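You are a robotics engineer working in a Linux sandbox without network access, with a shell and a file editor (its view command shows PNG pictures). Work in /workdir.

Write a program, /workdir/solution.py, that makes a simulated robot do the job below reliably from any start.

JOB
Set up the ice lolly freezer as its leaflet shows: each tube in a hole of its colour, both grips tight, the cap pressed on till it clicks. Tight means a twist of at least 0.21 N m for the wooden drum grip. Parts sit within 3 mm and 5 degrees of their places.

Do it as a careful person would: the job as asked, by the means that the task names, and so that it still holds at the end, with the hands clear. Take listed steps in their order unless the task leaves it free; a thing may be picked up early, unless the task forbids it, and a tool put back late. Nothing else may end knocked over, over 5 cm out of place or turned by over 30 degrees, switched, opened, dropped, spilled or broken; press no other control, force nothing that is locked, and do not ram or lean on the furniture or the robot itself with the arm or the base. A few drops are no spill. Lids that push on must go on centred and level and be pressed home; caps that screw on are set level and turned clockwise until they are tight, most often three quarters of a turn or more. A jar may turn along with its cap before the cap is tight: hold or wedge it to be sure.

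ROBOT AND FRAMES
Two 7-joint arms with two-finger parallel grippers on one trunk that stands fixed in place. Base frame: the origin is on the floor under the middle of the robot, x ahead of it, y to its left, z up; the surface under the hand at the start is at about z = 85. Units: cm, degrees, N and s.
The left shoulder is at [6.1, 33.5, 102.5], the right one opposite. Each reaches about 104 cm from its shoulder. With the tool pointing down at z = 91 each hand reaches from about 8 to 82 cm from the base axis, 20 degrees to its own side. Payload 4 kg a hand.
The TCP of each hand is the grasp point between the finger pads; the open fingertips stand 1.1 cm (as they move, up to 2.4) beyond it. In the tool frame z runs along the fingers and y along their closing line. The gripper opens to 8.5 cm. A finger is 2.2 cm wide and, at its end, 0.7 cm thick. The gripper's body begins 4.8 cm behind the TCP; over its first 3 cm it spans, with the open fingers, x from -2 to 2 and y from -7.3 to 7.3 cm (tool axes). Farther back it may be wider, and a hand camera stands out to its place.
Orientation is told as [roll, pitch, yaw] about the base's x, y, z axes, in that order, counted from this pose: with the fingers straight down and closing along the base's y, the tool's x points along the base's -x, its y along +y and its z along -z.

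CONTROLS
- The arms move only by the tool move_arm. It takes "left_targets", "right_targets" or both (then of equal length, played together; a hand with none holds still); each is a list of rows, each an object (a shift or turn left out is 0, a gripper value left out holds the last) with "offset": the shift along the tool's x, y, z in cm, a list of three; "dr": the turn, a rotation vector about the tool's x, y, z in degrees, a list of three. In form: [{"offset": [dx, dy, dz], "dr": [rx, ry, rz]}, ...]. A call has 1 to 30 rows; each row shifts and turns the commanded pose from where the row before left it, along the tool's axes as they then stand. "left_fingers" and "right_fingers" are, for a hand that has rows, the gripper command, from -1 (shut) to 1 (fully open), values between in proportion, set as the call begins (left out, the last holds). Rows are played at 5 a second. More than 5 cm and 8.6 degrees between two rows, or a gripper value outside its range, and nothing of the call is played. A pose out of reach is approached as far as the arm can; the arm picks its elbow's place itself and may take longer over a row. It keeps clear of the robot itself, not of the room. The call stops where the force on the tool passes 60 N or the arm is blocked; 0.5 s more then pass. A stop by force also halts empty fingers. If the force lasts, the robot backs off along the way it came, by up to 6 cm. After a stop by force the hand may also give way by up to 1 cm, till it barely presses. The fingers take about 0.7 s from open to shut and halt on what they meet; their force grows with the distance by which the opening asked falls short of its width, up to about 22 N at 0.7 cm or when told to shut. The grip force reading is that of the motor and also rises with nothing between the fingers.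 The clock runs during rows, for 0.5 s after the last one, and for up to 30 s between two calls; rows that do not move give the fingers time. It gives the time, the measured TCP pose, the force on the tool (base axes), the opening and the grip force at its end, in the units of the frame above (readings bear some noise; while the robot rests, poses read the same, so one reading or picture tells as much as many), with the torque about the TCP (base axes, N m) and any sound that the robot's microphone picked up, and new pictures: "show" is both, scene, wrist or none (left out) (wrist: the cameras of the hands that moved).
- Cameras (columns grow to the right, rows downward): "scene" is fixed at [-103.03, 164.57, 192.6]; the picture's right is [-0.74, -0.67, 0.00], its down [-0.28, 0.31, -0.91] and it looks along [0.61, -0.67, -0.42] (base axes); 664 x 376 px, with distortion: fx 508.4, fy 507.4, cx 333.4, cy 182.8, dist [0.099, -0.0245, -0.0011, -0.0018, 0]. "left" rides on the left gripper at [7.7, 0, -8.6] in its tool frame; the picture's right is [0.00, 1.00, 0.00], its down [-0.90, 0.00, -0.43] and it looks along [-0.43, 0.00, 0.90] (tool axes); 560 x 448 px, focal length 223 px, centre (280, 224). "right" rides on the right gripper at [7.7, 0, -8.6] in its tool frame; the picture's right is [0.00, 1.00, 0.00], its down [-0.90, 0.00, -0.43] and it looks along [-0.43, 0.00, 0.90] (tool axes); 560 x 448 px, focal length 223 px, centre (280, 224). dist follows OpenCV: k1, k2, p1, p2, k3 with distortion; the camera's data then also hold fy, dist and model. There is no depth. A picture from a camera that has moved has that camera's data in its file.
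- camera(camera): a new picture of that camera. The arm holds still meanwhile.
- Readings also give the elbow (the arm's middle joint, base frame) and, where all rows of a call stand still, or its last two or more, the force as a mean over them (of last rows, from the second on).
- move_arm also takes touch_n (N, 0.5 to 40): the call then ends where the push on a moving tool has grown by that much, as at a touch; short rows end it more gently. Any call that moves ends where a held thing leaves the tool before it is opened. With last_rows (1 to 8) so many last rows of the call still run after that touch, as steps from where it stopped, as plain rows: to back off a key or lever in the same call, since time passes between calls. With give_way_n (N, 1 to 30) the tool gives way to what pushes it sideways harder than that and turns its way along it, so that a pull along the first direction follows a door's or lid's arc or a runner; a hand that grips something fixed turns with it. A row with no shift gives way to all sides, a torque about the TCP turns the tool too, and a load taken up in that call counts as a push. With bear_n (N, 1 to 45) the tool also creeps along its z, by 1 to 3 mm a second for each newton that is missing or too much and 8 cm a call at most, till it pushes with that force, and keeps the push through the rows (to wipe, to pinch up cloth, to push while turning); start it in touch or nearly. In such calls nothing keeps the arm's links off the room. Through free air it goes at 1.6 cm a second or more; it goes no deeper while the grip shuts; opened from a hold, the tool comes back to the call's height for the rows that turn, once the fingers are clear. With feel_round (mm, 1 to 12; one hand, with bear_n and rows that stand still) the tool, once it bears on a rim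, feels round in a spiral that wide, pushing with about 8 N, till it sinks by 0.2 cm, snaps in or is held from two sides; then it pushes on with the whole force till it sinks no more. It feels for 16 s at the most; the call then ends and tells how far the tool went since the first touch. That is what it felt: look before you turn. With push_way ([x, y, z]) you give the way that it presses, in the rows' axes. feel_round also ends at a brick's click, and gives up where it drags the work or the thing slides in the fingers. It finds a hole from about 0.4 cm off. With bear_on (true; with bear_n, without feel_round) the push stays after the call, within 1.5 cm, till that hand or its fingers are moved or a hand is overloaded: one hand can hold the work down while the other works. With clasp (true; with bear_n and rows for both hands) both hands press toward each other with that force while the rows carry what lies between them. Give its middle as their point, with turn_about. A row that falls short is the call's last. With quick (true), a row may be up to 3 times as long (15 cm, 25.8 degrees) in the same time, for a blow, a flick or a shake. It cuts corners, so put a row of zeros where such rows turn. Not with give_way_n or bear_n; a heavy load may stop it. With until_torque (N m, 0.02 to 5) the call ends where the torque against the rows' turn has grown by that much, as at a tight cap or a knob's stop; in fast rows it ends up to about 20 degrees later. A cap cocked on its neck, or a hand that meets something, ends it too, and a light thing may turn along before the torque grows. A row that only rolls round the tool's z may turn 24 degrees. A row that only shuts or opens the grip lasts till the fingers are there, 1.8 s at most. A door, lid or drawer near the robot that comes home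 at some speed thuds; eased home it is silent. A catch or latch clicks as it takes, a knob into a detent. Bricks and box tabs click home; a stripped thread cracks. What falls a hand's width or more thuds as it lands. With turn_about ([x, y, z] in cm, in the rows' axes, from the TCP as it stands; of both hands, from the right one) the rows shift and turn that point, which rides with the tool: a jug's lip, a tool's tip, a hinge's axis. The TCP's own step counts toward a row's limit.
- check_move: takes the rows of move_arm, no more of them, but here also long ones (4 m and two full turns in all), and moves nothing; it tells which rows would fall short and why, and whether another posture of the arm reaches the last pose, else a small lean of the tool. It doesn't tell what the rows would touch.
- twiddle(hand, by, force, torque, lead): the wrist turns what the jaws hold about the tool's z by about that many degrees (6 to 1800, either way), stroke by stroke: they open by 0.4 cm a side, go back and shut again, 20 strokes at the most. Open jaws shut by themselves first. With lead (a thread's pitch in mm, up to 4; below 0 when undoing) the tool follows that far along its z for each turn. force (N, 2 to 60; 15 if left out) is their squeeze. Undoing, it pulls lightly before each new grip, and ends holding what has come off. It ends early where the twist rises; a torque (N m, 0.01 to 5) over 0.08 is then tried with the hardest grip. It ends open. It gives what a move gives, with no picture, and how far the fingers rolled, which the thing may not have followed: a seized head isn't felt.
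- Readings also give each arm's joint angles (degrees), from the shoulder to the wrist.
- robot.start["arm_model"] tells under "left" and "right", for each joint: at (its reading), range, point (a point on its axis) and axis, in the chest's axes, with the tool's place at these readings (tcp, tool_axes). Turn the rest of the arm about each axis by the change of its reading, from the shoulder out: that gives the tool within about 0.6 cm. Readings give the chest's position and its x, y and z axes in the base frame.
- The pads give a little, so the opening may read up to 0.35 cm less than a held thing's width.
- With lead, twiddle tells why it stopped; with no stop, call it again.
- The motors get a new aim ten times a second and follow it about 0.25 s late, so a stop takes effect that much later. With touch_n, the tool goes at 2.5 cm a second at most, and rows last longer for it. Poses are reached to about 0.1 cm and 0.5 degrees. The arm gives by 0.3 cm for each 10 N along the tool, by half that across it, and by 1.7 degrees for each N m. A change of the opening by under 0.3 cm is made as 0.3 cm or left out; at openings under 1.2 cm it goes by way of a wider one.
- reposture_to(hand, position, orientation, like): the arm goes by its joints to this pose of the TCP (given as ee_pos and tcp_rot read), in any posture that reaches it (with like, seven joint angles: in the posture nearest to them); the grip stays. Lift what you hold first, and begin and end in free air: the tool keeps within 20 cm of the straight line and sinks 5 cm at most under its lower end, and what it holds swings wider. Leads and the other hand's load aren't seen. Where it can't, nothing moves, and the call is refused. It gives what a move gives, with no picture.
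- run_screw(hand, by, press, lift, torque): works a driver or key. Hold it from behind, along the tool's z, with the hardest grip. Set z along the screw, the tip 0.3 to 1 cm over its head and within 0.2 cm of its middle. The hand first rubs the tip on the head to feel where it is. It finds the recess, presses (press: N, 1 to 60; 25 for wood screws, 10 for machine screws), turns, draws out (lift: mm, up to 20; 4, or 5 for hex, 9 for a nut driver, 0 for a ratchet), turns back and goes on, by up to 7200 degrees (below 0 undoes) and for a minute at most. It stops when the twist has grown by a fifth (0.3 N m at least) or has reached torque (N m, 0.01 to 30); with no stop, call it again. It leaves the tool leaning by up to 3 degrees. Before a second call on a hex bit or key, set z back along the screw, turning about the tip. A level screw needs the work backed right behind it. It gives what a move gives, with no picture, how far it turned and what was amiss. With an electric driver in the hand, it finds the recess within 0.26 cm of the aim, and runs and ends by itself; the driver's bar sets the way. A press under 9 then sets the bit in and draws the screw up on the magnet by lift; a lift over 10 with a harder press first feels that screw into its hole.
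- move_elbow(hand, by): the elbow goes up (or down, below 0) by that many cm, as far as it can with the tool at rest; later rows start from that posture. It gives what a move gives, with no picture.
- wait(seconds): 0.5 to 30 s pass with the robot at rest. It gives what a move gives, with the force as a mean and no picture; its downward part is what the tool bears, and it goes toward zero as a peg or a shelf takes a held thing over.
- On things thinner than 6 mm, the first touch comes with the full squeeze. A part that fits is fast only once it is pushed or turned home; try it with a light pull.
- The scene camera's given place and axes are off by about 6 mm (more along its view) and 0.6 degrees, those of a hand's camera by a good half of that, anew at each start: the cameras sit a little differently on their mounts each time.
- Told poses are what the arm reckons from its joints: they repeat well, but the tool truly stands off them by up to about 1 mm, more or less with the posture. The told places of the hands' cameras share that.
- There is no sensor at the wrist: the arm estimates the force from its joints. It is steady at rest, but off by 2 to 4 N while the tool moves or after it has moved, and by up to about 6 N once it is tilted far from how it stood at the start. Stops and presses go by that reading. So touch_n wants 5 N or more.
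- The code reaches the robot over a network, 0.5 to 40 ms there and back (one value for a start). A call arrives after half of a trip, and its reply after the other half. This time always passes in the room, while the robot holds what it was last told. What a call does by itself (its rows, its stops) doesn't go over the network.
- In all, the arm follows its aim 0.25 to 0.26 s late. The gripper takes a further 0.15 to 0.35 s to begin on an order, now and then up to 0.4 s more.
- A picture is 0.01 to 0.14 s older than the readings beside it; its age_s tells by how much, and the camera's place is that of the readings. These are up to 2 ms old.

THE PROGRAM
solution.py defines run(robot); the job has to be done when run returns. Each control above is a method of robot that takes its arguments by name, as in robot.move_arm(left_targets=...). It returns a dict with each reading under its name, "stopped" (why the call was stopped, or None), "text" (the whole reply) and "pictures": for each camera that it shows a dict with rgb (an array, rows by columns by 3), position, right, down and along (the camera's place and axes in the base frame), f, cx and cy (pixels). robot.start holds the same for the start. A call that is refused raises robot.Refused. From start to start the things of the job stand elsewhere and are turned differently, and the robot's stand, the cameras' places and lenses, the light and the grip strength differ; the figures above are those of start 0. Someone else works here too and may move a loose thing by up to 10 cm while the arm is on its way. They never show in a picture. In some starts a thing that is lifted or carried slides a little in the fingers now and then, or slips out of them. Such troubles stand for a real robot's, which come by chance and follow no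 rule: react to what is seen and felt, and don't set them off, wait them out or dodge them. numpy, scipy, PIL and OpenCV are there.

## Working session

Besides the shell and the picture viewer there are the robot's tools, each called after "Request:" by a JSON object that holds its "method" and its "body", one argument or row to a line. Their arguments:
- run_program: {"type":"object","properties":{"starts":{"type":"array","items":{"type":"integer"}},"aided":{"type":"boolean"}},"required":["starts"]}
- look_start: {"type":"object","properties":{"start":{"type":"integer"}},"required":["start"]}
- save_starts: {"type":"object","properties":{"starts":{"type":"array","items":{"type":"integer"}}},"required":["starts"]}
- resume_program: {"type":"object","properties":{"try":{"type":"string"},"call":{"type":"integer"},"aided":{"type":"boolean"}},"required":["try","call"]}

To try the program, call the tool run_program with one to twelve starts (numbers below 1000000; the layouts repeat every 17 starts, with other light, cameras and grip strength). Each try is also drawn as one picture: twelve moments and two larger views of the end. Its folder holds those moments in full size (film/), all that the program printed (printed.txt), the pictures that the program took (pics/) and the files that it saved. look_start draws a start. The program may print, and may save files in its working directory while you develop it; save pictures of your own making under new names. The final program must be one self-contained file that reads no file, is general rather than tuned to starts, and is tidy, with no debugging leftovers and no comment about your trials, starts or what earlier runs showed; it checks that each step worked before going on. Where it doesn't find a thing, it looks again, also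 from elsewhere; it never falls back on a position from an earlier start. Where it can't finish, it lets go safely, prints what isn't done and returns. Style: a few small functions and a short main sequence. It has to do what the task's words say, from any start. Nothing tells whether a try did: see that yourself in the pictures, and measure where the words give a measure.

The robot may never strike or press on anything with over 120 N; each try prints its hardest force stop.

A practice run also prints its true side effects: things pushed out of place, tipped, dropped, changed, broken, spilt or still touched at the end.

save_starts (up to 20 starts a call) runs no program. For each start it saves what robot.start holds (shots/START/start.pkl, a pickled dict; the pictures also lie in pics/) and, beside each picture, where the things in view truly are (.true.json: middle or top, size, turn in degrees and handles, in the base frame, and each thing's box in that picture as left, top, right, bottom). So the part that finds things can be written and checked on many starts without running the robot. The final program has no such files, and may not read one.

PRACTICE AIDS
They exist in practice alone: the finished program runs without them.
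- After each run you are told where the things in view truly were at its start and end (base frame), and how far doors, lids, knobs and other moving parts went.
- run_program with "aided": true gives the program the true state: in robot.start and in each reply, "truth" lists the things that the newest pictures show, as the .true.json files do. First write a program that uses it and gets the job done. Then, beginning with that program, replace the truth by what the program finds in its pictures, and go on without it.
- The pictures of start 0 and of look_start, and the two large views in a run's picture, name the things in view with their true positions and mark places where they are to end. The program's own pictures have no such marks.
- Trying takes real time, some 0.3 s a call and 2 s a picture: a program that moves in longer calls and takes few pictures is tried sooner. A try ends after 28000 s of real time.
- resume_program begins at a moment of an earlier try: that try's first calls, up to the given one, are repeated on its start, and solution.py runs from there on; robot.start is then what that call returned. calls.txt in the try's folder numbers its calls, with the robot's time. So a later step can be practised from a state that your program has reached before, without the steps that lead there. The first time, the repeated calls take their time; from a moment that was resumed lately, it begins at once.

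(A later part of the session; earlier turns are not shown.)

```bash
cd /workdir; cat src/e_handling.py
```

```text
# ------------------------------------------------------------------ taking and placing

FINGER = 1.1              # half a finger's width
SLACK = 1.1               # the fingers open this much wider than what they take or let go of
HOVER = 12.5              # the hand comes down on a loose thing, and lifts it, by this much
HANDOVER = np.array([38, 0, 118])


@dataclass
class Seat:
    """Where a kind belongs: its pose in the axes of a base, and how far it is sunk into that."""
    kind: Kind
    base: Thing
    place: np.ndarray
    depth: float

    @property
    def pose(self):
        return self.base.pose @ self.place

    @property
    def hover(self):
        """How high over the seat the thing is clear of the base."""
        return max(self.depth, -self.place[2, 3]) + 3


@dataclass(frozen=True, eq=False)
class Grasp:
    hold: np.ndarray          # the thing's pose in the tool's axes
    width: float
    cost: float = 0
    passes: int = 0           # how often the thing has to change hands till it is held by its head
    sideways: bool = False    # the hand comes from the side, even if the thing stands
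    drag: float = 0           # it is first drawn this far along its axis, out from under something


def hold_at(height, lean, depth, width):
    """The fingertips pass the axis by a depth at a height; the hand leans that far from the head's direction."""
    return pose((0, 0, finger_tips(width) - depth)) @ turn(Y, 180 - lean) @ pose(-height * UP)


def deepest(kind, stance, height, lean, dip=0):
    """How far the fingertips may pass the axis of a thing and keep off the floor."""
    cos, sin, _ = abs(heading(lean))
    if stance != LIES:
        return FINGER
    return (resting(kind, 0, kind.tilts[1]).point(height)[2] - 0.3 - dip - FINGER * cos) / sin


def by_head(kind, tips, lean, cost, depth=0.5):
    cos, sin, _ = abs(heading(lean))
    width = 2 * kind.radius(tips + 0.5)
    return Grasp(hold_at(tips + depth * cos + FINGER * sin, lean, depth, width), width, cost)


def by_foot(kind, lean):
    cos, sin, _ = abs(heading(lean))
    tips = min(2.8, kind.length - 0.45)
    width = 2 * kind.radius(tips - 0.5)
    return Grasp(hold_at(tips - 0.5 * cos - FINGER * sin, 180 - lean, 0.5, width), width, 0.03 * abs(lean), 1)


def by_side(kind, stance, heights, leans, rolls):
    """The grasps across a kind in which the pads reach past its axis and keep off its flange."""
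    for (rank, height), lean, roll in product(enumerate(heights), leans, rolls):
        cos, sin, _ = abs(heading(lean))
        radius = kind.radius(height)
        depth = min(1.5, deepest(kind, stance, height, lean, (radius + SLACK / 2 + 0.35) * abs(heading(roll)[1])))
        if depth > 0.25 and all(abs(s - height) * sin > FINGER + cos * np.sqrt(r ** 2 - radius ** 2)
                                for s, r in kind.profile if r > radius + 0.25):
            yield Grasp(hold_at(height, lean, depth, 2 * radius) @ turn(UP, roll), 2 * radius,
                        0.02 * abs(abs(lean) - 90) + 0.06 * abs(roll) + 0.25 * rank, 1 + (height in kind.napes), True)


@cache
def grasps(kind, stance=STANDS, awkward=False):
    """The usual ways to take a kind as it stands or lies, or the awkward ones."""
    slight, across = (0, 10, -10, 20, -20, 30, -30), (90, -90, 105, -105, -75, 120, -120, 135, -135)
    if awkward:
        rolls = (0, 15, -15, 30, -30) if stance == LIES else (0,)
        return list(by_side(kind, stance, kind.waists + kind.napes, across + (75, 60, -60), rolls))
    if kind is PLATE:
        level = by_head(kind, kind.tips[0], 0, 0)
        return [replace(level, hold=level.hold @ turn(UP, spin)) for spin in range(0, 180, 15)]
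    if stance == UPTURNED:
        return [by_foot(kind, lean) for lean in slight]
    if stance == STANDS:
        return [by_head(kind, tips, lean, 0.03 * abs(lean) + 0.3 * rank)
                for rank, tips in enumerate(kind.tips) for lean in slight]
    tips, waists = kind.tips[0], list(by_side(kind, LIES, kind.waists, across, (0, 15, -15)))
    heads = [by_head(kind, tips, lean, 0.04 * abs(lean), min(FINGER, deepest(kind, LIES, tips, lean)))
             for lean in (45, -45, 60, -60)]
    return waists + heads + [replace(grasp, cost=grasp.cost + 4, drag=drag) for grasp in waists for drag in (-3.5, 3.5)]


def way_off(thing, grasp, tools):
    """The direction in which the hand comes and leaves: upright at the end of an upright thing, else along itself."""
    return UP + 0 * tools[..., :3, 2] if abs(thing.pose[2, 2]) > 0.95 and not grasp.sideways else -tools[..., :3, 2]


def best_turn(arm, thing, grasp, distance, obstacles, view=None):
    """The cost of the best tool pose round a thing, coming from a distance, and that pose's turn.

    The camera should be on the side toward view, where that point is given.
    """
    on_floor = (thing.lying or grasp.sideways) and not arm.other.held
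    spins = np.arange(0, 360, 180 if thing.kind is PLATE or on_floor and thing.lying else 15)
    tools = thing.pose @ turn(UP, spins) @ inverse(grasp.hold)
    path = pose(np.multiply.outer((0, 0.12, 0.25, 0.45, 0.7, 1), distance * way_off(thing, grasp, tools))) @ tools
    side = -0.01 * X if view is None else 0.02 * (view - thing.middle) * (1, 1, 0)
    cost = arm.strain(path).max(0) + norm(side) - tools[:, :3, 0] @ side
    cost += 1.5 * sum(abs(tools - tool).max((1, 2)) < 0.6 for tool in arm.tried)
    free = np.isfinite(cost)
    if free.any():
        if on_floor:
            way_out = pose(grasp.drag * thing.pose[:3, 2]) @ path[2:]
            clear = gaps(way_out[:, free], skin(Thing(thing.kind, grasp.hold)), obstacles).min((0, 1)) > 0.1
            cost[free] += np.where(clear, 0, np.inf)
            path = np.concatenate([path, way_out]) if grasp.drag else path
        cost[free] += crowding(path[:, free], hand_balls(grasp.width + SLACK), obstacles).max(0)
    return cost.min(), turn(UP, spins[cost.argmin()])


def seat_turn(arm, seat, grasp):
    return best_turn(arm, Thing(seat.kind, seat.pose), grasp, seat.hover, arm.things, seat.base.middle)


def plan(arms, choices, seat):
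    """Of pairs of a thing and its grasps, the best arm, thing, grasp and turn for reaching the seat, if any."""
    @cache
    def onward(arm, grasp):
        if not grasp.passes:
            return grasp.cost + seat_turn(arm, seat, grasp)[0]
        last = arm.other if grasp.passes == 1 else arm
        return grasp.cost + 2 * (arm.side == 'left') + min(onward(last, final) for final in grasps(seat.kind))

    best, choice = np.inf, None
    for arm, (thing, ways) in product(arms, choices):
        obstacles = [other for other in arm.obstacles(parked=not arm.other.held) if other is not thing]
        for grasp in ways:
            if (rest := onward(arm, grasp) + 0.15 * arm.parked + 10 * max(CERTAIN - thing.score, 0)) < best:
                cost, spin = best_turn(arm, thing, grasp, HOVER, obstacles)
                if rest + cost < best:
                    best, choice = rest + cost, (arm, thing, grasp, spin)
    return choice


@contextmanager
def retreat(arm, way, tool):
    """After trouble among things, the hand draws back along a way, as far as a tool pose."""
    try:
        yield
    except Trouble:
        arm.shift((tool - arm.aim)[:3, 3] @ way * way)
        raise


def take(arm, thing, grasp, spin):
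    """Come up to the thing, finding it anew at two stops, shut the fingers on it, and lift it if it is loose."""
    def tool(distance):
        there = thing.pose @ spin @ inverse(grasp.hold)
        return pose(distance * way_off(thing, grasp, there)) @ there

    loose, tilt = thing in arm.things, 0.01 * thing.leaning
    spread = (1, 1, 0.1, tilt, tilt, 0.2) if loose else (0.15, 0.15, 0.15, 0.02, 0.02, 0.02)
    arm.tried += loose * [tool(0)]
    arm.fly(tool(HOVER))
    arm.fingers(grasp.width + SLACK)
    pictures = []
    with retreat(arm, way_off(thing, grasp, arm.aim), arm.aim):
        for distance in (4, 0):
            pictures.append(arm.picture())
            seen = fit(thing, pictures, spread)
            if support(seen, pictures[-1:]) < LIKELY * (0.8 if thing.leaning else 1):
                thing.score = 0
                raise Trouble(f'the {thing.kind.name} is not where it was')
            thing.pose = seen.pose
            arm.slide(tool(distance), *((2.0, None) if distance else (0.5, 8)))
            if norm((arm.aim - tool(distance))[:3, 3]) > 0.6:
                raise Trouble(f'the fingers met something on the way to the {thing.kind.name}')
        arm.fingers(0)
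        if abs(arm.width - grasp.width) > 0.4:
            arm.fingers(grasp.width + SLACK)
            raise Trouble(f'the fingers did not shut on the {thing.kind.name}')
        arm.held, arm.passes = Thing(thing.kind, inverse(arm.pose) @ thing.pose @ spin), grasp.passes
        arm.held.pose[1, 3] = 0
        if loose:
            arm.things.remove(thing)
            if grasp.drag:
                thing.pose = thing.pose @ pose(grasp.drag * UP)
                arm.slide(tool(1.5), 0.3, touch=10)
            arm.slide(tool(HOVER))


def check_hold(arm, picture):
    """Find how the held thing sits in the fingers now: it may have slid or swung between the pads. Gives the score."""
    def slid(sag, swing):
        pads = pose((0, 0, finger_tips(arm.opening) - FINGER))
        moved = pose(-sag * UP) @ arm.pose @ pads @ turn(Y, swing) @ inverse(pads) @ arm.held.pose
        return replace(arm.held, pose=moved)

    def best_of(sags, swings, count):
        starts = [slid(sag, swing) for sag, swing in product(sags, swings)]
        starts.sort(key=lambda start: -support(start, [picture], 0.15))
        return max((fit(start, [picture], (0.15, 0.02, 0.3, 0.003, 0.03, 0.03), arm.pose[:3, :3], (0.15, 0.1, 0, 0))
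                    for start in starts[:count]), key=lambda thing: thing.score)

    best = best_of([0], [0], 1)
    for margin, swings in ((0.06, (0, 4, -4, 9, -9)), (0.12, range(-60, 61, 4))):
        other = best_of((0, 0.4, 0.8, 1.2, 1.7), swings, 3)
        if other.score > max(best.score + margin, LIKELY):
            best = other
    if best.score > LIKELY:
        arm.held.pose = inverse(arm.pose) @ best.pose
    return best.score


def let_go(arm, way):
    arm.held = None
    arm.fingers(arm.opening + SLACK)
    arm.shift(way)


def hand_over(giver, seat):
    """The other hand takes what the giver holds by the end that is free, its head or its foot."""
    taker, end = giver.other, STANDS if giver.passes == 1 else UPTURNED
    rise = 90 - np.degrees(np.arccos(max(-end * giver.held.pose[2, 2], -1))) / 2
    out = heading(rise) @ np.array([-giver.sign * Y, UP, X])
    shown = frame(HANDOVER, end * out, X) @ pose(-seat.kind.length / 2 * UP)
    tools = shown @ turn(UP, np.array([90, 270])) @ inverse(giver.held.pose)
    giver.fly(tools[(giver.strain(tools) + 2 * tools[:, 2, 2]).argmin()])
    check_hold(giver, giver.picture())
    if not (choice := plan([taker], [(giver.load, grasps(seat.kind, end))], seat)):
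        raise Trouble(f'the other hand cannot take the {seat.kind.name} over')
    take(*choice)
    away = -giver.pose[:3, 2]
    let_go(giver, 9 * unit(away - max(away @ out, 0) * out))
    giver.park()


def lower(arm, goal, depth):
    """Sink the held thing gently to the tool's goal; tell how far short of it a touch stopped it."""
    for height, step in ((depth + 0.5, 0.5), (max(depth - 1, 0.6), 0.15), (0.6, 0.5), (-0.15, 0.1)):
        drop = (arm.aim - goal)[2, 3] - height
        if drop > 0.05 and arm.shift(-drop * UP, step, touch=6):
            break
    return (arm.pose - goal)[2, 3]


def close_up(plate, picture, in_front=()):
    """The plate as a close picture has it, going by the rings that are in view."""
    def in_view(points):
        ray = np.pad(np.linspace(picture.eye, points.mean(0), 40), ((0, 0), (0, 1)))
        return picture.shows(points).mean() > 0.5 and (gaps(np.eye(4), ray, in_front) > 0.3).all()

    rings = tuple(line for line in PLATE.lines if in_view(apply(plate.pose, line[0])))
    if len(rings) < 2:
        return plate
    seen = fit(replace(plate, kind=replace(PLATE, lines=rings)), [picture], (0.5, 0.5, 0.03, 0, 0, 0.02))
    if seen.score < LIKELY:
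        raise Trouble('the plate is not where it was')
    return replace(seen, kind=PLATE)


def insert(arm, seat):
    """Bring the held thing over its seat, look at both again, sink it in and let go.

    Gives the seat as it was seen, and two pictures of it from the way out.
    """
    arm.other.park()
    for _ in range(3):
        cost, spin = seat_turn(arm, seat, Grasp(arm.held.pose, arm.opening))
        if np.isinf(cost):
            raise Trouble(f'the hand cannot bring the {seat.kind.name} to its place')
        arm.fly(pose(seat.hover * UP) @ seat.pose @ spin @ inverse(arm.held.pose))
        picture = arm.picture()
        if check_hold(arm, picture) < FAINT and seat.base.kind is not TABLE:
            raise Trouble(f'the {seat.kind.name} has slid in the fingers')
        if norm((arm.load.pose - seat.pose @ spin)[:3, 2]) < 0.1:
            break
    if seat.base.kind is PLATE:
        seat = replace(seat, base=close_up(seat.base, picture, [arm.load]))
    goal = seat.pose @ spin @ inverse(arm.held.pose)
    with retreat(arm, UP, pose(seat.hover * UP) @ goal):
        arm.slide(pose((seat.hover - 2.5) * UP) @ goal, 1)
        if lower(arm, goal, seat.depth) > 0.45 and seat.base.kind is not TABLE:
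            arm.rows([{}] * 2, bear_n=7, feel_round=4, push_way=(-UP @ arm.pose[:3, :3]).tolist())
            arm.aim = arm.pose
            if lower(arm, goal, seat.depth) > 0.45:
                raise Trouble(f'the {seat.kind.name} does not go in')
    let_go(arm, 4 * UP)
    pictures = [arm.picture()]
    arm.slide(pose(max(seat.hover, 7) * UP) @ goal)
    return seat, pictures + [arm.picture()]
```

```bash
cd /workdir; cat src/f_job.py
```

```text
# ------------------------------------------------------------------ the job

LOOSE = {GRIP: 2, BASKET: 1, CAP: 1, CUP: 1, **dict.fromkeys(TUBES, 4)}


class Bench:
    """The two arms and all that is known to stand in their reach."""

    def __init__(self, robot):
        self.things, self.placed, self.refuted = [Thing(TABLE, np.eye(4), 1)], [], []
        self.left, self.right = self.arms = [Arm(robot, side, self.things) for side in ('left', 'right')]
        self.left.other, self.right.other = self.right, self.left
        self.faults = (Trouble, robot.Refused, ValueError)
        self.surveys = 0
        self.wanted = None        # the kind that is being placed
        self.mark = None          # the last feature sighted, in the plate's axes
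        self.taken = []           # the things picked up, as they stood or lay

    @property
    def carrier(self):
        return next((arm for arm in self.arms if arm.held), None)

    def loose(self, kind):
        """The things of a kind that are still to be placed; of more than there can be, the surest."""
        things = [thing for thing in self.things if thing.kind is kind and thing not in self.placed and thing.score]
        left = LOOSE.get(kind, 1) - sum(thing.kind is kind for thing in self.placed)
        return sorted(things, key=self.trust, reverse=True)[:left]

    def trust(self, thing):
        """A thing's score, less for each time that it proved wrong."""
        return thing.score * 0.6 ** sum(old.kind is thing.kind and overlap(thing, old) for old in self.refuted)

    def take_stock(self, arm, found):
        """List what an arm has found in place of what it found before."""
        self.refuted += [thing for thing in self.things if not thing.score]
        found = [thing for thing in found if (gaps(np.eye(4), np.append(thing.middle, 0)[None], self.placed) > 0).all()]
        things = [thing for thing in self.things if thing in self.placed or thing.score and thing not in arm.found]
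        things, arm.found = things + found, found
        small = [thing for thing in things if thing.kind in LOOSE and thing not in self.placed]
        for rack in (thing for thing in things if thing.kind is RACK):
            rack.pose = rack.pose @ turn(UP, 180 * (rack.pose[0, 0] < 0))
            rack.pose[2, 3] = RACK_TOP
            for thing in small:
                settle(thing, rack)
        self.things[:] = [thing for thing in things if thing not in small] + distinct(small)
        self.things[:] = [thing for thing in self.things
                          if self.trust(thing) > SURE or thing in self.placed + self.loose(thing.kind)]

    def the(self, kind):
        for thing in self.things:
            if thing.kind is kind:
                return thing
        raise Trouble(f'the {kind.name} was not found')


def settle(thing, rack):
    """Set a loose thing that is near them down on the table, or on the rack's board where that is under it."""
    points = skin(thing)[:, :3]
    x, y, _, _, long, wide, _ = BOARD
    over = (abs(apply(inverse(rack.pose), points)[:, :2] - (x, y)) < (long - 0.5, wide - 0.5)).all(1)
    rise = (np.where(over, BOARD_TOP, TABLE_TOP) - points[:, 2]).max()
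    thing.pose[2, 3] += rise * (rise > -2)


def track_freezer(bench, pictures, area):
    """If the freezer has been moved, move all that is on it likewise."""
    plate = bench.the(PLATE)
    for seen in find([(PLATE, plate.pose[2, 3] - PLATE.lift, 0)], pictures, area, 2)[:1]:
        seen.pose[2, 3] = plate.pose[2, 3]
        move = max(seen.pose @ turn(UP, (0, 180)) @ inverse(plate.pose), key=np.trace)
        if norm(seen.middle - plate.middle) > 0.3 or abs(move[0, 1]) > 0.02:
            for thing in bench.placed:
                thing.pose = move @ thing.pose


def look_closer(bench, arm):
    """Look again, from near by, at the likeliest of the arm's finds of the wanted kind that are in doubt."""
    doubtful = [thing for thing in arm.found if thing.kind is bench.wanted and thing.score < CERTAIN]
    for thing in sorted(doubtful, key=bench.trust)[-4:]:
        with suppress(Trouble):
            candidates, area = rests(LOOSE) + landings(thing.kind), thing.middle[:2] + [[-4], [4]]
            seen = find(candidates, arm.look_round(thing.middle, 0.35), area, 3, LIKELY)
            if all(other.kind is not thing.kind for other in seen):
                bench.refuted.append(thing)
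            bench.take_stock(arm, [other for other in arm.found if other is not thing] + seen)


def survey(bench, arm, hard=False):
    """Look over an arm's half of the table, each time from a little elsewhere, and list what is there.

    A small part that is wanted may have fallen. A hard search goes farther out and heeds fainter signs.
    """
    bench.surveys += 1
    rows = (10, 34, 58, 82)[:3 + hard] if arm is bench.left else (10, -14, -38)
    half = (24, rows[-1] + 20) if arm is bench.left else (-55, 24)
    spots = [(32, y) for y in rows] + [(52, y) for y in rows[::-1]]
    arm.fingers(8.5)
    pictures = [arm.look((x, y, TABLE_TOP) + 3 * heading(137 * bench.surveys), 39) for x, y in spots]
    candidates = rests(LOOSE) + (landings(bench.wanted) if bench.wanted in LOOSE else [])
    found = find(candidates, pictures, [(10, half[0]), (68, half[1])], least=LIKELY if hard else SURE)
    area = (15, min(rows) - 15), (65, max(rows) + 15)
    if arm is bench.left and bench.placed:
        track_freezer(bench, pictures, area)
    else:
        for kind in (DRUM, PLATE) if arm is bench.left else (RACK,):
            found += find([(kind, BOARD_TOP, 0)], pictures, area, 2)[:1]
    bench.take_stock(arm, found)
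    if bench.wanted in LOOSE:
        look_closer(bench, arm)


def calibrate(arm, plate):
    """Find how the arm's camera truly sits, from views of the plate's rings from all round and from aside."""
    out = arm.bearing(plate.middle)
    aside = 20 * np.sign(48 - norm((plate.middle - arm.shoulder)[:2])) * heading(out)
    views = [(0, 30, 0, 0), (0, 24, 0.4 * heading(out + 150), 55), (0, 26, 0.4 * heading(out + 90), 110),
             (0, 24, 0.4 * heading(out - 90), 110), (aside, 30, 0, 90), (0, 26, 0.4 * heading(out - 150), -55),
             (0, 26, 0.4 * heading(out - 90), -110), (0, 24, 0.4 * heading(out + 90), -110), (aside, 30, 0, -90)]
    pictures, seen = [], plate
    for offset, distance, lean, facing in views:
        pictures.append(arm.look(plate.middle + offset, distance, lean, out + facing))
        seen = fit(seen, pictures, STANDING + MOUNT, reaches=FROM_AFAR)
    if min(support(seen, [picture]) for picture in pictures) < SURE:
        arm.mount[:] = np.eye(4)
        raise Trouble('the views of the plate do not agree')
    return fit(seen, pictures, STANDING + MOUNT)


def measure_drum(bench):
    drum = bench.the(DRUM)
    drum.pose[2, 3] = BOARD_TOP + DRUM.lift
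    out = bench.left.bearing(drum.middle)
    pictures = [bench.left.look(drum.middle, 27, facing=out + facing) for facing in (0, 90, 180, -90)]
    seen = fit(drum, pictures, (1, 1, 0.03, 0, 0, 0.1), reaches=FROM_AFAR)
    if seen.score < 1.5 * SURE:
        raise Trouble('the drum is not where it was')
    drum.pose = seen.pose @ turn(UP, 180 * (seen.pose[1, 0] > 0))       # with its x axis to the right
    return drum


def sight(bench, kind, places, distance):
    """Look straight down at places in the plate's axes till a feature shows at one, and mark just where."""
    plate = bench.the(PLATE)
    for place in places:
        target = (plate.pose @ pose(place))[:3, 3]
        picture = bench.left.look(target, distance, facing=angle_about(UP, X, target - plate.middle + 1e-3 * X))
        base = close_up(plate, picture)
        seen = fit(Thing(kind, base.pose @ pose(place)), [picture], (0.1, 0.1, 0, 0, 0, 0), reaches=(0.1, 0.1, 0, 0))
        if seen.score > FAINT:
            bench.mark = (inverse(base.pose) @ seen.pose)[:3, 3]
            return
    raise Trouble(f'the {kind.name} does not show')


def apart(place, things):
    return min((norm((place - thing.middle)[:2]) for thing in things), default=np.inf)


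def free_holes(bench, kind):
    seats = [Seat(kind, bench.the(RACK), pose(hole - RACK.lift * UP), RACK.lift) for hole in RACK_HOLES]
    return [seat for seat in seats if apart(seat.pose[:3, 3], bench.things[1:]) > 2]


def make_room(bench, things):
    """Stand the tube that is most in the way of the things in a free hole of the rack, farther off."""
    tubes = [thing for kind in TUBES for thing in bench.loose(kind) if thing not in things and not thing.lying]
    for tube in sorted(tubes, key=lambda tube: apart(tube.middle, things))[:1]:
        for seat in sorted(free_holes(bench, tube.kind), key=lambda seat: -apart(seat.pose[:3, 3], things))[:1]:
            if apart(tube.middle, things) < min(11, apart(seat.pose[:3, 3], things) - 2):
                insert(in_hand(bench, [tube], seat), seat)
                tube.pose = seat.pose
                bench.things.append(tube)
                return
    raise Trouble('the next part is not in sight and in reach')


def free_places(bench, kind):
    """Seats for a kind to stand on, where things have been taken from."""
    seats = []
    for thing in bench.taken:
        x, y, _ = thing.middle
        axes = np.eye(3) if thing.leaning or thing.stance == UPTURNED else thing.pose[:3, :3]
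        place = pose((x, y, skin(thing)[:, 2].min() + kind.lift), axes)
        if gaps(place, skin(Thing(kind, np.eye(4))), bench.things).min() > -0.4:
            seats.append(Seat(kind, Thing(TABLE, place), np.eye(4), HOVER))
    return seats


def set_aside(bench):
    """Put the held thing down: if held by its head, in the rack (a tube) or on a free place; else as it lay."""
    arm, kind = bench.carrier, bench.carrier.held.kind
    choices = [] if arm.passes else [free_holes(bench, kind) if kind in TUBES else [], free_places(bench, kind)]
    for seats in filter(None, choices + [[Seat(kind, Thing(TABLE, bench.taken[-1].pose), np.eye(4), HOVER)]]):
        with suppress(Trouble):
            insert(arm, min(seats, key=lambda seat: seat_turn(arm, seat, Grasp(arm.held.pose, arm.opening))[0]))
        if not arm.held:
            return
    raise Trouble(f'the {kind.name} cannot be put down')


def choose(bench, things, seat):
    """The plan for taking one of the things: in a usual way, in an awkward one, or after making room."""
    while True:
        for awkward in (False, True):
            choices = [(thing, grasps(seat.kind, thing.stance, awkward)) for thing in things]
            if choice := plan(bench.arms, choices, seat):
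                return choice
        make_room(bench, things)


def in_hand(bench, things, seat):
    """Have one of the things held by its head, unless a hand holds one already; tell which arm has it."""
    if not bench.carrier:
        arm, thing, grasp, spin = choose(bench, things, seat)
        bench.taken.append(thing)
        arm.other.park()
        take(arm, thing, grasp, spin)
    while bench.carrier.passes:
        hand_over(bench.carrier, seat)
    return bench.carrier


def seated(bench, seat, pictures):
    """Whether the pictures show the seat well filled. What they show there, well or not, is listed."""
    kind, tilt = seat.kind, 0.03 * (seat.kind is PLATE)
    due = Thing(replace(kind, colour=None) if kind.lines else kind, seat.pose, sunk=seat.depth * (seat.place[2, 3] < 0))
    seen = fit(due, pictures, (0.3, 0.3, 0.3, tilt, tilt, 0.03))
    bench.things[:] = [thing for thing in bench.things if thing.kind is not kind or apart(due.middle, [thing]) > 1.5]
    if sorted(support(seen, [picture]) for picture in pictures)[-2] < (1.25 * SURE if kind.lines else 0.8 * LIKELY):
        return False
    seen.kind = kind
    bench.things.append(seen)
    off = seen.middle - due.middle
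    if norm(off[:2]) > 0.45 or not -1.2 < off[2] < 0.45 or seen.pose[2, 2] < np.cos(np.radians(1.2)):
        return False
    if kind is not PLATE:
        seen.pose = seat.pose
    bench.placed.append(seen)
    return True


def install(bench, seat):
    """Fill a seat with a loose thing of its kind, first of all one that sits there badly."""
    bench.wanted, due, things = seat.kind, Thing(seat.kind, seat.pose), bench.loose(seat.kind)
    things = [thing for thing in things if apart(due.middle, [thing]) < 1.5] or things
    for _ in range(3):
        try:
            if seated(bench, *insert(in_hand(bench, things, seat), seat)):
                return
        except Trouble as trouble:
            print('Trouble:', trouble)
        if not (bench.carrier and bench.carrier.held.kind is seat.kind):
            break
    if not bench.carrier:
        bench.things.append(due)          # it may have landed there all the same
        if seated(bench, seat, bench.left.look_round(due.point(seat.kind.length), 0.55)):
            return
    raise Trouble(f'the {seat.kind.name} is not in its place')


def first_look(bench):
    if not bench.surveys:
        survey(bench, bench.left)
    plate = bench.the(PLATE)
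    plate.pose = calibrate(bench.left, plate).pose


def set_plate(bench):
    drum = measure_drum(bench)
    install(bench, Seat(PLATE, drum, pose(0.4 * UP), 1.8))
    bench.placed.append(drum)


def second_look(bench):
    calibrate(bench.right, bench.the(PLATE))
    survey(bench, bench.right)
    survey(bench, bench.left)


def set_part(bench, kind, depth, top=None):
    """Sink a part by a depth at a point in the plate's axes, or else at the mark."""
    install(bench, Seat(kind, bench.the(PLATE), pose((bench.mark if top is None else top) - depth * UP), depth))


def tighten(bench):
    """Screw the grip that stands on its stud down till the wrist feels the torque."""
    arm, grip, grasp = bench.left, bench.placed[-1], grasps(GRIP)[0]
    arm.other.park()
    tools = grip.pose @ turn(UP, np.arange(0, 360, 15)) @ inverse(grasp.hold)
    tool = tools[abs(arm.posture(tools)[:, -1]).argmin()]
    arm.fly(pose(7 * UP) @ tool)
    arm.fingers(grasp.width + SLACK)
    with retreat(arm, UP, arm.aim):
        if arm.slide(tool, 0.5, touch=8):
            raise Trouble('the fingers met something on the way to the grip')
    for _ in range(6):
        if stopped := arm.call('twiddle', hand=arm.side, by=900, force=15, torque=0.3, lead=1.25):
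            break
    arm.aim, arm.opening = arm.pose, arm.width
    arm.shift(8 * UP)
    if 'torque' not in (stopped or ''):
        raise Trouble('the grip does not come tight')


def press(bench):
    """Push the cap down with the fingertips till it clicks."""
    arm, cap = bench.left, bench.placed[-1]
    arm.other.park()
    grasp = Grasp(pose((0, 0, finger_tips(1.5))) @ turn(Y, 180) @ pose(-CAP.length * UP), 1.5)
    _, spin = best_turn(arm, cap, grasp, 5, [thing for thing in bench.things if thing.kind not in (CAP, BASKET)])
    tool = cap.pose @ spin @ inverse(grasp.hold)
    arm.fly(pose(5 * UP) @ tool)
    arm.fingers(1.5)
    arm.slide(pose(0.6 * UP) @ tool)
    for force in (25, 40):
        arm.shift(-2.5 * UP, 0.1, touch=force)
        if heard := 'snap' in arm.reply['text'] or 'click' in arm.reply['text']:
            break
    arm.slide(pose(7 * UP) @ tool)
    if not heard:
        raise Trouble('the cap does not click')


STEPS = [('finding the plate', first_look), ('the plate', set_plate), ('finding the small parts', second_look),
         ('finding the left stud', sight, STUD, STUD_TOPS[1:], 16), ('the left grip', set_part, GRIP, 0.9),
         ('tightening the left grip', tighten),
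         ('finding the right stud', sight, STUD, STUD_TOPS[:1], 16), ('the right grip', set_part, GRIP, 0.9),
         ('tightening the right grip', tighten),
         ('the basket', set_part, BASKET, 6.1, 2 * UP),
         ("finding the basket's neck", sight, NECK, [3.6 * UP], 16), ('the cap', set_part, CAP, 1),
         ('pressing the cap', press),
         *((f'one {tube.name}', set_part, tube, 8.4, hole)
           for tube in TUBES for hole, colour in HOLES if colour == tube.colour),
         ('finding the holder', sight, HOLDER, HOLDER_TOPS, 26), ('the cup', set_part, CUP, 2.25)]


def persist(bench, step, *arguments):
    """Do a step, and tell whether it worked. After trouble, empty the hands, look round again and have another go."""
    for attempt in range(8):
        try:
            if bench.carrier:
                set_aside(bench)
            if attempt:
                for arm in bench.arms:
                    survey(bench, arm, attempt > 1)
            step(bench, *arguments)
            return True
        except bench.faults as trouble:
            print('Trouble:', trouble)
    return False


def stand_clear(bench):
    """Put down whatever is still held, and take both hands away from the freezer."""
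    with suppress(*bench.faults):
        if bench.carrier:
            set_aside(bench)
    for arm in bench.arms:
        with suppress(*bench.faults):
            if arm.held and arm.shift(-30 * UP, 0.4, touch=6):
                let_go(arm, 12 * UP)
            arm.park()


def run(robot):
    bench = Bench(robot)
    steps = list(STEPS)
    while steps and persist(bench, *steps[0][1:]):
        steps.pop(0)
    stand_clear(bench)
    print('Not done: ' + ', '.join(name for name, *_ in steps) if steps else 'The freezer is set up.')
```

```bash
cd /workdir; cat src/a_geometry.py src/b_parts.py; cat ed.py; cat fake.py; cat why.py
```

```text
"""Set up the ice lolly freezer in the order of its leaflet.

Plate onto the studs, both grips screwed tight, salt basket, cap, red, green and orange tubes,
stick cup. Every part is found by fitting its outline to pictures from the hand cameras.
Lengths are in cm; a pose is a 4 x 4 matrix in the base frame.
"""
from contextlib import contextmanager, suppress
from dataclasses import dataclass, replace
from functools import cache, partial
from itertools import product

import cv2
import numpy as np
from scipy.spatial.transform import Rotation

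X, Y, UP = np.eye(3)
DOWN = np.diag([-1.0, 1.0, -1.0])     # the tool's axes at roll = pitch = yaw = 0


class Trouble(Exception):
    """A step did not go as it should."""


# ------------------------------------------------------------------ geometry

def unit(v):
    return v / (norm(v, keepdims=True) + 1e-12)


def dot(a, b):
    return (a * b).sum(-1)


def pose(place=(0, 0, 0), axes=np.eye(3)):
    place = np.asarray(place, float)
    result = np.zeros(np.broadcast_shapes(place.shape[:-1], axes.shape[:-2]) + (4, 4))
    result[..., :3, :3], result[..., :3, 3], result[..., 3, 3] = axes, place, 1
    return result


def frame(place, z, x):
    """The pose with this z axis and with its x axis as near to x as can be."""
    z = unit(np.asarray(z, float))
    y = unit(np.cross(z, x))
    return pose(place, np.stack(np.broadcast_arrays(np.cross(y, z), y, z), -1))


def turn(axis, degrees):
    return pose(axes=Rotation.from_rotvec(np.multiply.outer(degrees, axis), degrees=True).as_matrix())


def heading(degrees):
    a = np.radians(degrees)
    return np.stack([np.cos(a), np.sin(a), 0 * a], -1)


def apply(poses, points):
    return points @ np.swapaxes(poses[..., :3, :3], -1, -2) + poses[..., None, :3, 3]


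def nudge(step):
    """The pose of a small shift and rotation vector."""
    return pose(step[:3], Rotation.from_rotvec(step[3:]).as_matrix())


def strides(path):
    """The shifts and rotation vectors from each pose of a path to the next, in that pose's axes."""
    steps = inverse(path[:-1]) @ path[1:]
    return steps[:, :3, 3], Rotation.from_matrix(steps[:, :3, :3]).as_rotvec(degrees=True)


inverse, norm = np.linalg.inv, partial(np.linalg.norm, axis=-1)


# ------------------------------------------------------------------ the parts

STANCES = STANDS, LIES, UPTURNED = 1, 0, -1


@dataclass(frozen=True, eq=False)
class Kind:
    """A part's shape, with z along its axis."""
    name: str
    profile: tuple = ()       # (height, radius) corners of its turned body, from the foot up
    colour: str = None
    painted: float = 0        # the body is bare steel up to this height
    lines: tuple = ()         # edges seen from above: (points, outward normals, colour within)
    extras: tuple = ()        # further blocks that it fills, see blocks
    lift: float = 0           # the height of its origin as it stands
    tips: tuple = ()          # heights that the fingertips may reach down to, taking it by its head
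    tilts: tuple = (0,)       # the angles of its axis from upright at which it rests on a flat floor
    waists: tuple = ()        # heights at which it may be taken from the side, leaving its head free
    napes: tuple = ()         # and those that leave only its foot free

    @property
    def length(self):
        return max((s for s, _ in self.profile), default=0)

    @property
    def girth(self):
        return max((r for _, r in self.profile), default=1)

    def radius(self, height):
        return np.interp(height, *zip(*self.profile))

    @property
    def blocks(self):
        """Upright boxes with round corners: x, y, bottom, top, half length, half width, added radius."""
        pairs = zip(self.profile, self.profile[1:])
        return [(0, 0, s0, s1, 0, 0, max(r0, r1)) for (s0, r0), (s1, r1) in pairs if s1 > s0] + [*self.extras]


@dataclass(eq=False)
class Thing:
    kind: Kind
    pose: np.ndarray
    score: float = 0          # how well the pictures bore it out
    sunk: float = -np.inf     # it is hidden up to this height

    def point(self, height):
        return self.pose[:3, 3] + height * self.pose[:3, 2]

    @property
    def middle(self):
        return self.point(self.kind.length / 2)

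    @property
    def stance(self):
        return round(self.pose[2, 2])

    @property
    def lying(self):
        return self.stance == LIES

    @property
    def leaning(self):
        return abs(self.pose[2, 2]) < 0.999


def ring(centre, radius, colour=None, arc=(0, 360), count=36):
    """A level circle; with a radius below 0 the colour lies outside it."""
    normals = heading(np.linspace(*arc, count, endpoint=False))
    return np.asarray(centre) + radius * normals, normals, colour


def edges(start, end, normal):
    """A straight edge and its twin across the middle."""
    return [(side * np.linspace(start, end, 12), side * np.tile(normal, (12, 1)), None) for side in (1, -1)]


TABLE_TOP, BOARD_TOP, RACK_TOP, PLATE_TOP = 85, 85.8, 90.4, 98.6
HOLE_ANGLES = 15 + 30 * np.arange(12)
HOLES = list(zip(7.3 * heading(HOLE_ANGLES), ['red', 'green', 'orange', 'orange', 'green', 'red'] * 2))
RACK_HOLES = [np.array([x, y, 0]) for x in (-5, 0, 5) for y in (-7.5, -2.5, 2.5, 7.5)]
STUD_TOPS = [np.array([x, 0, 1.4]) for x in (13, -13)]             # in the plate's axes
HOLDER_TOPS = [12.5 * heading(a) - 6.2 * UP for a in (-45, 135)]   # likewise; it is at one of them

TABLE = Kind('table', extras=((50, 0, 75, TABLE_TOP, 35, 150, 0),))
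SHOULDER = Kind('shoulder', extras=((0, 0, -30, 35, 0, 0, 5.5),))
BOARD = (6, 28, -5.4, -4.6, 17, 40, 0)       # blocks in the rack's axes: the board that it stands on,
BACKDROP = (47, 28, -5.4, 15, 15, 80, 0)     # and the leaflet and all else behind that
RACK = Kind('rack', lift=4.6,
            lines=(*(ring(hole, 1.2, count=12) for hole in RACK_HOLES),
                   *edges((7.5, -9, 0), (7.5, 9, 0), X), *edges((-7, 10, 0), (7, 10, 0), Y)),
            extras=((0, 0, -4.6, 0, 7.5, 10, 0), BOARD, BACKDROP,
                    (12.5, 6.5, -4.6, -3, 0, 0, 0.35), (12.5, 0.5, -4.6, -3, 0, 0, 0.35)))   # and pegs
DRUM = Kind('drum', lift=12.4,
            lines=(ring((0, 0, 0), 10.1, count=72), *edges((10.8, 1.6, 0), (14.3, 1.6, 0), Y),
                   *edges((10.8, -1.6, 0), (14.3, -1.6, 0), -Y), *edges((14.6, -1.3, 0), (14.6, 1.3, 0), X)),
            extras=((0, 0, -12.4, 0, 0, 0, 10.2), (0, 0, -0.5, 0, 14.6, 1.6, 0),
                    *((x, 0, 0, 1.8, 0, 0, 0.4) for x, _, _ in STUD_TOPS),
                    *((x, y, -12.4, -5.9, 0, 0, 2.45) for x, y, _ in HOLDER_TOPS)))
STUD = Kind('stud', lines=(ring((0, 0, 0), 0.32, 'white', count=24),))
NECK = Kind('neck', lines=(ring((0, 0, 0), -1.75, 'white'),))
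HOLDER = Kind('holder', lines=(ring((0, 0, 0), 2.45, 'white'), ring((0, 0, 0), -2.05, 'white')))
PLATE = Kind('plate', ((0, 0), (0, 2.5), (2, 2.5), (2, 0)), lift=0.3, tips=(0.35,),
             lines=tuple(ring(hole, 1.74, colour + ' ring', (angle + 40, angle + 340), 15)
                         for (hole, colour), angle in zip(HOLES, HOLE_ANGLES)),
             extras=((0, 0, -0.3, 0, 0, 0, 10.3), (0, 0, -0.3, 0, 13, 0, 1.5)))
GRIP = Kind('grip', ((0, 0), (0, 1.15), (1.25, 1.15), (2.5, 1.31), (4, 1.4), (6.9, 1.4), (7.4, 1.28),
                     (7.78, 1), (7.95, 0.6), (7.95, 0)), 'brown', 1.25,
            tips=(4.8, 5.5), tilts=(0, 90), waists=(2.6, 3.2, 4.2), napes=(5.2, 6.3))
BASKET = Kind('basket', ((0, 0), (0, 1.45), (0.6, 1.9), (6.1, 1.9), (6.1, 2.5), (6.4, 2.5), (6.4, 1.9),
                         (7.7, 1.9), (7.7, 0)), 'white', lines=(ring((0, 0, 7.7), -1.75, 'white'),),
              tips=(6.55,), tilts=(0, 83.8, 180), waists=(3.2, 2.2), napes=(4.5, 7.6))
CAP = Kind('cap', ((0, 0), (0, 2.35), (1.68, 2.35), (1.68, 0)), 'blue', tips=(0.45,), tilts=(0, 90, 180))
CUP = Kind('cup', ((0, 0), (0, 1.9), (6.5, 1.9), (6.5, 0)), 'yellow', tips=(5.1,),
           extras=((0, 0, 6.5, 11, 0, 0, 1.5),), tilts=(0, 90), waists=(2, 1.3), napes=(3.6, 5.2))
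TUBES = [Kind(colour + ' tube', ((0, 0), (0, 0.65), (0.3, 0.9), (0.9, 1.1), (8.4, 1.1), (8.4, 1.5), (8.7, 1.5),
                                 (8.7, 1.2), (11, 1.2), (11, 0)), colour, 8.4, (ring((0, 0, 11), 1, 'dark'),),
              tips=(9,), tilts=(0, 86.9), waists=(5.5, 4, 2.5), napes=(6.7, 10.2))
         for colour in ('red', 'green', 'orange')]

def sub(f,a,b):
    f='/workdir/'+(f if '.' in f else __import__('glob').glob(f'/workdir/src/{f}_*.py')[0][9:])
    s=open(f).read(); assert s.count(a)==1,(f,a,s.count(a)); open(f,'w').write(s.replace(a,b))
def between(f,a,b,new):
    f='/workdir/'+(f if '.' in f else __import__('glob').glob(f'/workdir/src/{f}_*.py')[0][9:])
    s=open(f).read(); i=s.index(a); j=s.index(b,i+1) if b else len(s); open(f,'w').write(s[:i]+new+s[j:])
"""dry run of the planning: no pictures, no physics"""
import glob,pickle,sys,time,numpy as np,cv2,traceback
cv2.setNumThreads(1)
np.set_printoptions(precision=1,suppress=True,linewidth=200)
exec(compile(''.join(open(f).read() for f in sorted(glob.glob('/workdir/src/*.py'))),'solution','exec'))
V='-v' in sys.argv
class Robot:
    class Refused(Exception): pass
    def __init__(s,n):
        s.start=pickle.load(open(f'shots/{n}/start.pkl','rb')); s.r=dict(s.start); s.r['stopped']=None; s.r['text']='snap'; s.n=0; s.travel=0
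    def P(s,side):
        return pose(s.r[side+'_ee_pos'],Rotation.from_euler('xyz',s.r[side+'_tcp_rot'],degrees=True).as_matrix()@DOWN)
    def set(s,side,T):
        s.r[side+'_ee_pos']=T[:3,3].copy(); s.r[side+'_tcp_rot']=Rotation.from_matrix(T[:3,:3]@DOWN).as_euler('xyz',degrees=True)
        q=ARMS[side].posture(T); g=ARMS[side].sign; s.r[side+'_joint angles']=np.array([-g*q[0],q[1],0,q[2],g*q[3],q[4],g*q[5]])
        e=abs(ARMS[side].tool_at(q)-T).max(); s.n+=1
        if e>0.01: print('   FK off',side,round(e,1),T[:3,3],q)
    def move_arm(s,**k):
        side='left' if 'left_targets' in k else 'right'; T=s.P(side)
        s.travel+=len(k[side+'_targets'])/5+0.5
        assert all(norm(np.array(r.get('offset',(0,0,0))))<5 and norm(np.array(r.get('dr',(0,0,0))))<8.6 for r in k[side+'_targets'])
        for r in k[side+'_targets']: T=T@nudge(np.r_[r.get('offset',(0,0,0)),np.radians(r.get('dr',(0,0,0)))])
        s.set(side,T)
        if side+'_fingers' in k:
            w=(k[side+'_fingers']+1)*4.25; s.r[side+'_gripper_width']=w if w>0.1 else s.r[side+'_gripper_width']-SLACK
        return dict(s.r)
    def reposture_to(s,hand,position,orientation,like):
        s.set(hand,pose(position,Rotation.from_euler('xyz',orientation,degrees=True).as_matrix()@DOWN))
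        if 0: print('      hop',hand,np.array(position),np.array(like).round())
        return dict(s.r)
    def move_elbow(s,**k): return dict(s.r)
    def twiddle(s,**k): return dict(s.r,stopped='torque')
ARMS={}
_init=Arm.__init__
def init(s,robot,side,things): _init(s,robot,side,things); ARMS[side]=s
Arm.__init__=init
Arm.picture=lambda s: s.side
def fit(t,*a,**k): return replace(t,score=0.6)
def support(*a): return 0.6
def check_hold(*a): return 0.6
KINDS={k.name:k for k in [*LOOSE,DRUM,PLATE,RACK]}
ODD=[a[1:].split(',') for a in sys.argv[1:] if a[0]=='-' and ',' in a]
def find(cands,pics,area,*a,**k):
    kinds={c[0] for c in cands}
    F=[Thing(KINDS[k],p.copy(),s) for k,p,s in FOUND[pics[0]=='left'] if KINDS[k] in kinds]
    if N==3 and BASKET in kinds and pics[0]=='left': F.append(Thing(BASKET,frame(np.array([33.26,66.23,87.22])-3.85*unit(np.array([.49,.87,.11])),[.49,.87,.11],-UP),.5))
    for name,tilt,yaw in ODD:
        for t in [t for t in F if t.kind.name.startswith(name)][:1]:
            t.pose=pose((*t.middle[:2],0))@turn(UP,float(yaw))@resting(t.kind,85.8,float(tilt)).pose
    F=[t for i,t in enumerate(F) if not any(overlap(t,o) for o in F[:i])]
    return [t for t in F if (t.middle[:2]>area[0]).all() and (t.middle[:2]<area[1]).all() and not any(t.pose[:2,3].round(3).tolist()==g for g in GONE)]
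def _hold(h): return f"{np.degrees(np.arctan2(h[0,2],-h[2,2])):.0f}"
_take=take
def take(arm,thing,grasp,spin):
    GONE.append(thing.pose[:2,3].round(3).tolist())
    c=best_turn(arm,thing,grasp,HOVER,[o for o in arm.obstacles() if o is not thing])[0]
    if V or thing.stance<1 or arm.other.held or c>0.5 or abs(grasp.hold[2,2])<0.9: OUT.append(f"{arm.side[0]}:{thing.kind.name[:3]}{'~' if thing.lying else ''}{_hold(grasp.hold)}{'*'*(grasp.passes==2)}/{c:.1f}")
    else: OUT.append(arm.side[0])
    return _take(arm,thing,grasp,spin)
_insert=insert
def insert(arm,seat):
    c=seat_turn(arm,seat,Grasp(arm.held.pose,arm.opening))[0]; OUT[-1]+=(f'>{c:.1f}' if c>1.2 else '')+'(RACK)'*(seat.base.kind is RACK)
    return _insert(arm,seat)
_route=Arm.route; LACK=[]
def route(self,goal):
    balls = np.vstack([hand_balls(self.opening)] + ([skin(self.held)] if self.held else []))
    ends, obstacles = np.array([self.pose, goal]), self.obstacles()
    names=[t.kind.name for t in obstacles for b in t.kind.blocks]
    try: chain=_route(self,goal)
    except Trouble:
        g=gaps(ends, balls, obstacles)
        print('route',self.side,self.pose[:3,3],self.joints.round(),goal[:3,3],self.posture(goal).round(),g.min(0),[names[i] for i in g.argmin(0)]); raise
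    path = self.tool_at(np.linspace(chain[:-1], chain[1:], 40).reshape(-1, 6)); g=gaps(path,balls,obstacles)
    far=norm(path[:, None, :3, 3] - ends[:, :3, 3]).min(1)
    if (far>8).any():
        m=g[:,far>8]; LACK.append(m.min())
        if m.min()<1.5: OUT.append(f'[{m.min():.1f} {names[m.min(1).argmin()]}]')
    return chain
Arm.route=route
_plan=plan
def plan(arms,things,seat,V=False):
    c=_plan(arms,things,seat)
    if not c and V:
        for arm,thing in product(arms,things):
            ob=[o for o in arm.obstacles() if o is not thing]; names=[t.kind.name for t in ob for b in t.kind.blocks]; R=[]
            for grasp in grasps(seat.kind,thing.stance):
                tools = thing.pose @ turn(UP, np.arange(0, 360, 180 if thing.lying else 15)) @ inverse(grasp.hold)
                path = pose(np.multiply.outer((0, 0.12, 0.25, 0.45, 0.7, 1), HOVER * way_off(thing, tools))) @ tools
                g=gaps(path,hand_balls(grasp.width+SLACK),ob).min(1); st=arm.strain(path).max(0); k=(g.min(0)-100*np.isinf(st)).argmax()
                R.append((g[:,k].min()-100*np.isinf(st[k]),f"{arm.side} {thing.middle} {thing.pose[:3,2]} {_hold(grasp.hold)} strain {st[k]:.1f} {arm.posture(tools[k]).round()} gap {g[:,k].min():.2f} {names[g[:,k].argmin()]}"))
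            for r in sorted(R)[::-1][:2]: print(r[1])
    return c
def persist(bench,step,*a): step(bench,*a); return True
def close_up(p,*a): return p
def track_freezer(*a): pass
for N in [int(a) for a in sys.argv[1:] if a[0]!='-']:
    FOUND=pickle.load(open(f'sv/f{N}.pkl','rb')); GONE=[]; OUT=[]; t0=time.process_time(); r=Robot(N)
    try: run(r)
    except Exception as e: OUT.append('FAIL '+repr(e)+' '+' '.join(f.name for f in traceback.extract_tb(e.__traceback__)[1:])); 
    print(N,' '.join(OUT),f'cpu {time.process_time()-t0:.0f} calls {r.n} travel {r.travel:.0f}',flush=True)
from cases import *
np.set_printoptions(precision=2)
def seat_for(b,k,n=None):
    plate=b.the(PLATE)
    return {GRIP:Seat(k,plate,pose(STUD_TOPS[0]-0.9*UP),0.9),BASKET:Seat(k,plate,pose(-4.1*UP),6.1),CUP:Seat(k,plate,pose(b.mark-2.25*UP),2.25)}.get(k) or Seat(k,plate,pose([h for h,c in HOLES if c==k.colour and apart(apply(plate.pose,h[None])[0],b.placed)>1][0]-8.4*UP),8.4)
def load2(run,t):
    b=load(run,t); b.mark=min(pickle.load(open(f'/workdir/runs/{run}/steps.pkl','rb')),key=lambda s:abs(s['time']-t))['mark']; return b
def why(b,th):
    k=th.kind; R=[]
    for arm in b.arms:
        ob=[o for o in arm.obstacles() if o is not th]; names=[t.kind.name+(str(i) if t.kind is RACK else '') for t in ob for i,_ in enumerate(t.kind.blocks)]
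        for g in grasps(k,th.stance)+grasps(k,th.stance,True):
            tools=th.pose@turn(UP,np.arange(0,360,180 if th.lying else 15))@inverse(g.hold)
            path=pose(np.multiply.outer((0,0.12,0.25,0.45,0.7,1),HOVER*way_off(th,g,tools)))@tools
            st=arm.strain(path).max(0); ok=np.isfinite(st)
            if not ok.any() or g.drag: continue
            gp=gaps(path[:,ok],hand_balls(g.width+SLACK),ob).min(1); j=gp.min(0).argmax()
            out=gaps(path[2:,ok][:,j],skin(Thing(k,g.hold)),ob).min(1)
            pads=inverse(g.hold)@np.r_[0,0,finger_tips(g.width)-0.5,1]
            R.append((gp[:,j].min(),f"{arm.side[0]} h{pads[2]:.1f} lean{np.degrees(np.arccos(-g.hold[2,2])):.0f} tilt{np.degrees(np.arccos(-tools[ok][j,2,2])):.0f} gap {gp[:,j].min():.2f} {names[gp[:,j].argmin()]} out {out.min():.2f} {names[out.argmin()]}"))
    for r in sorted(R)[::-1][:3]: print('     ',r[1])
if __name__=='__main__':
  for s,t,name in [('108',4653,'orange tube'),('109',6459,'cup'),('111',3947,'orange tube'),('112',2422,'red tube'),('112',4810,'green tube'),('116',4598,'orange tube'),('116',5666,'cup'),('117',4085,'green tube')]:
    b=load2('025_start'+s,t); k=K[name]; print('==',s,name,'rack',b.the(RACK).middle)
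    for th in b.loose(k):
        print('  ',th.middle,th.pose[:3,2],round(th.score,2),'near:',[(o.kind.name,o.middle.round(1).tolist(),round(o.score,2)) for o in b.things[1:] if o is not th and o not in b.placed and norm(o.middle-th.middle)<9]); why(b,th)
        print('      plan',[bool(plan(b.arms,[(th,grasps(k,th.stance,a))],seat_for(b,k))) for a in (False,True)])
```

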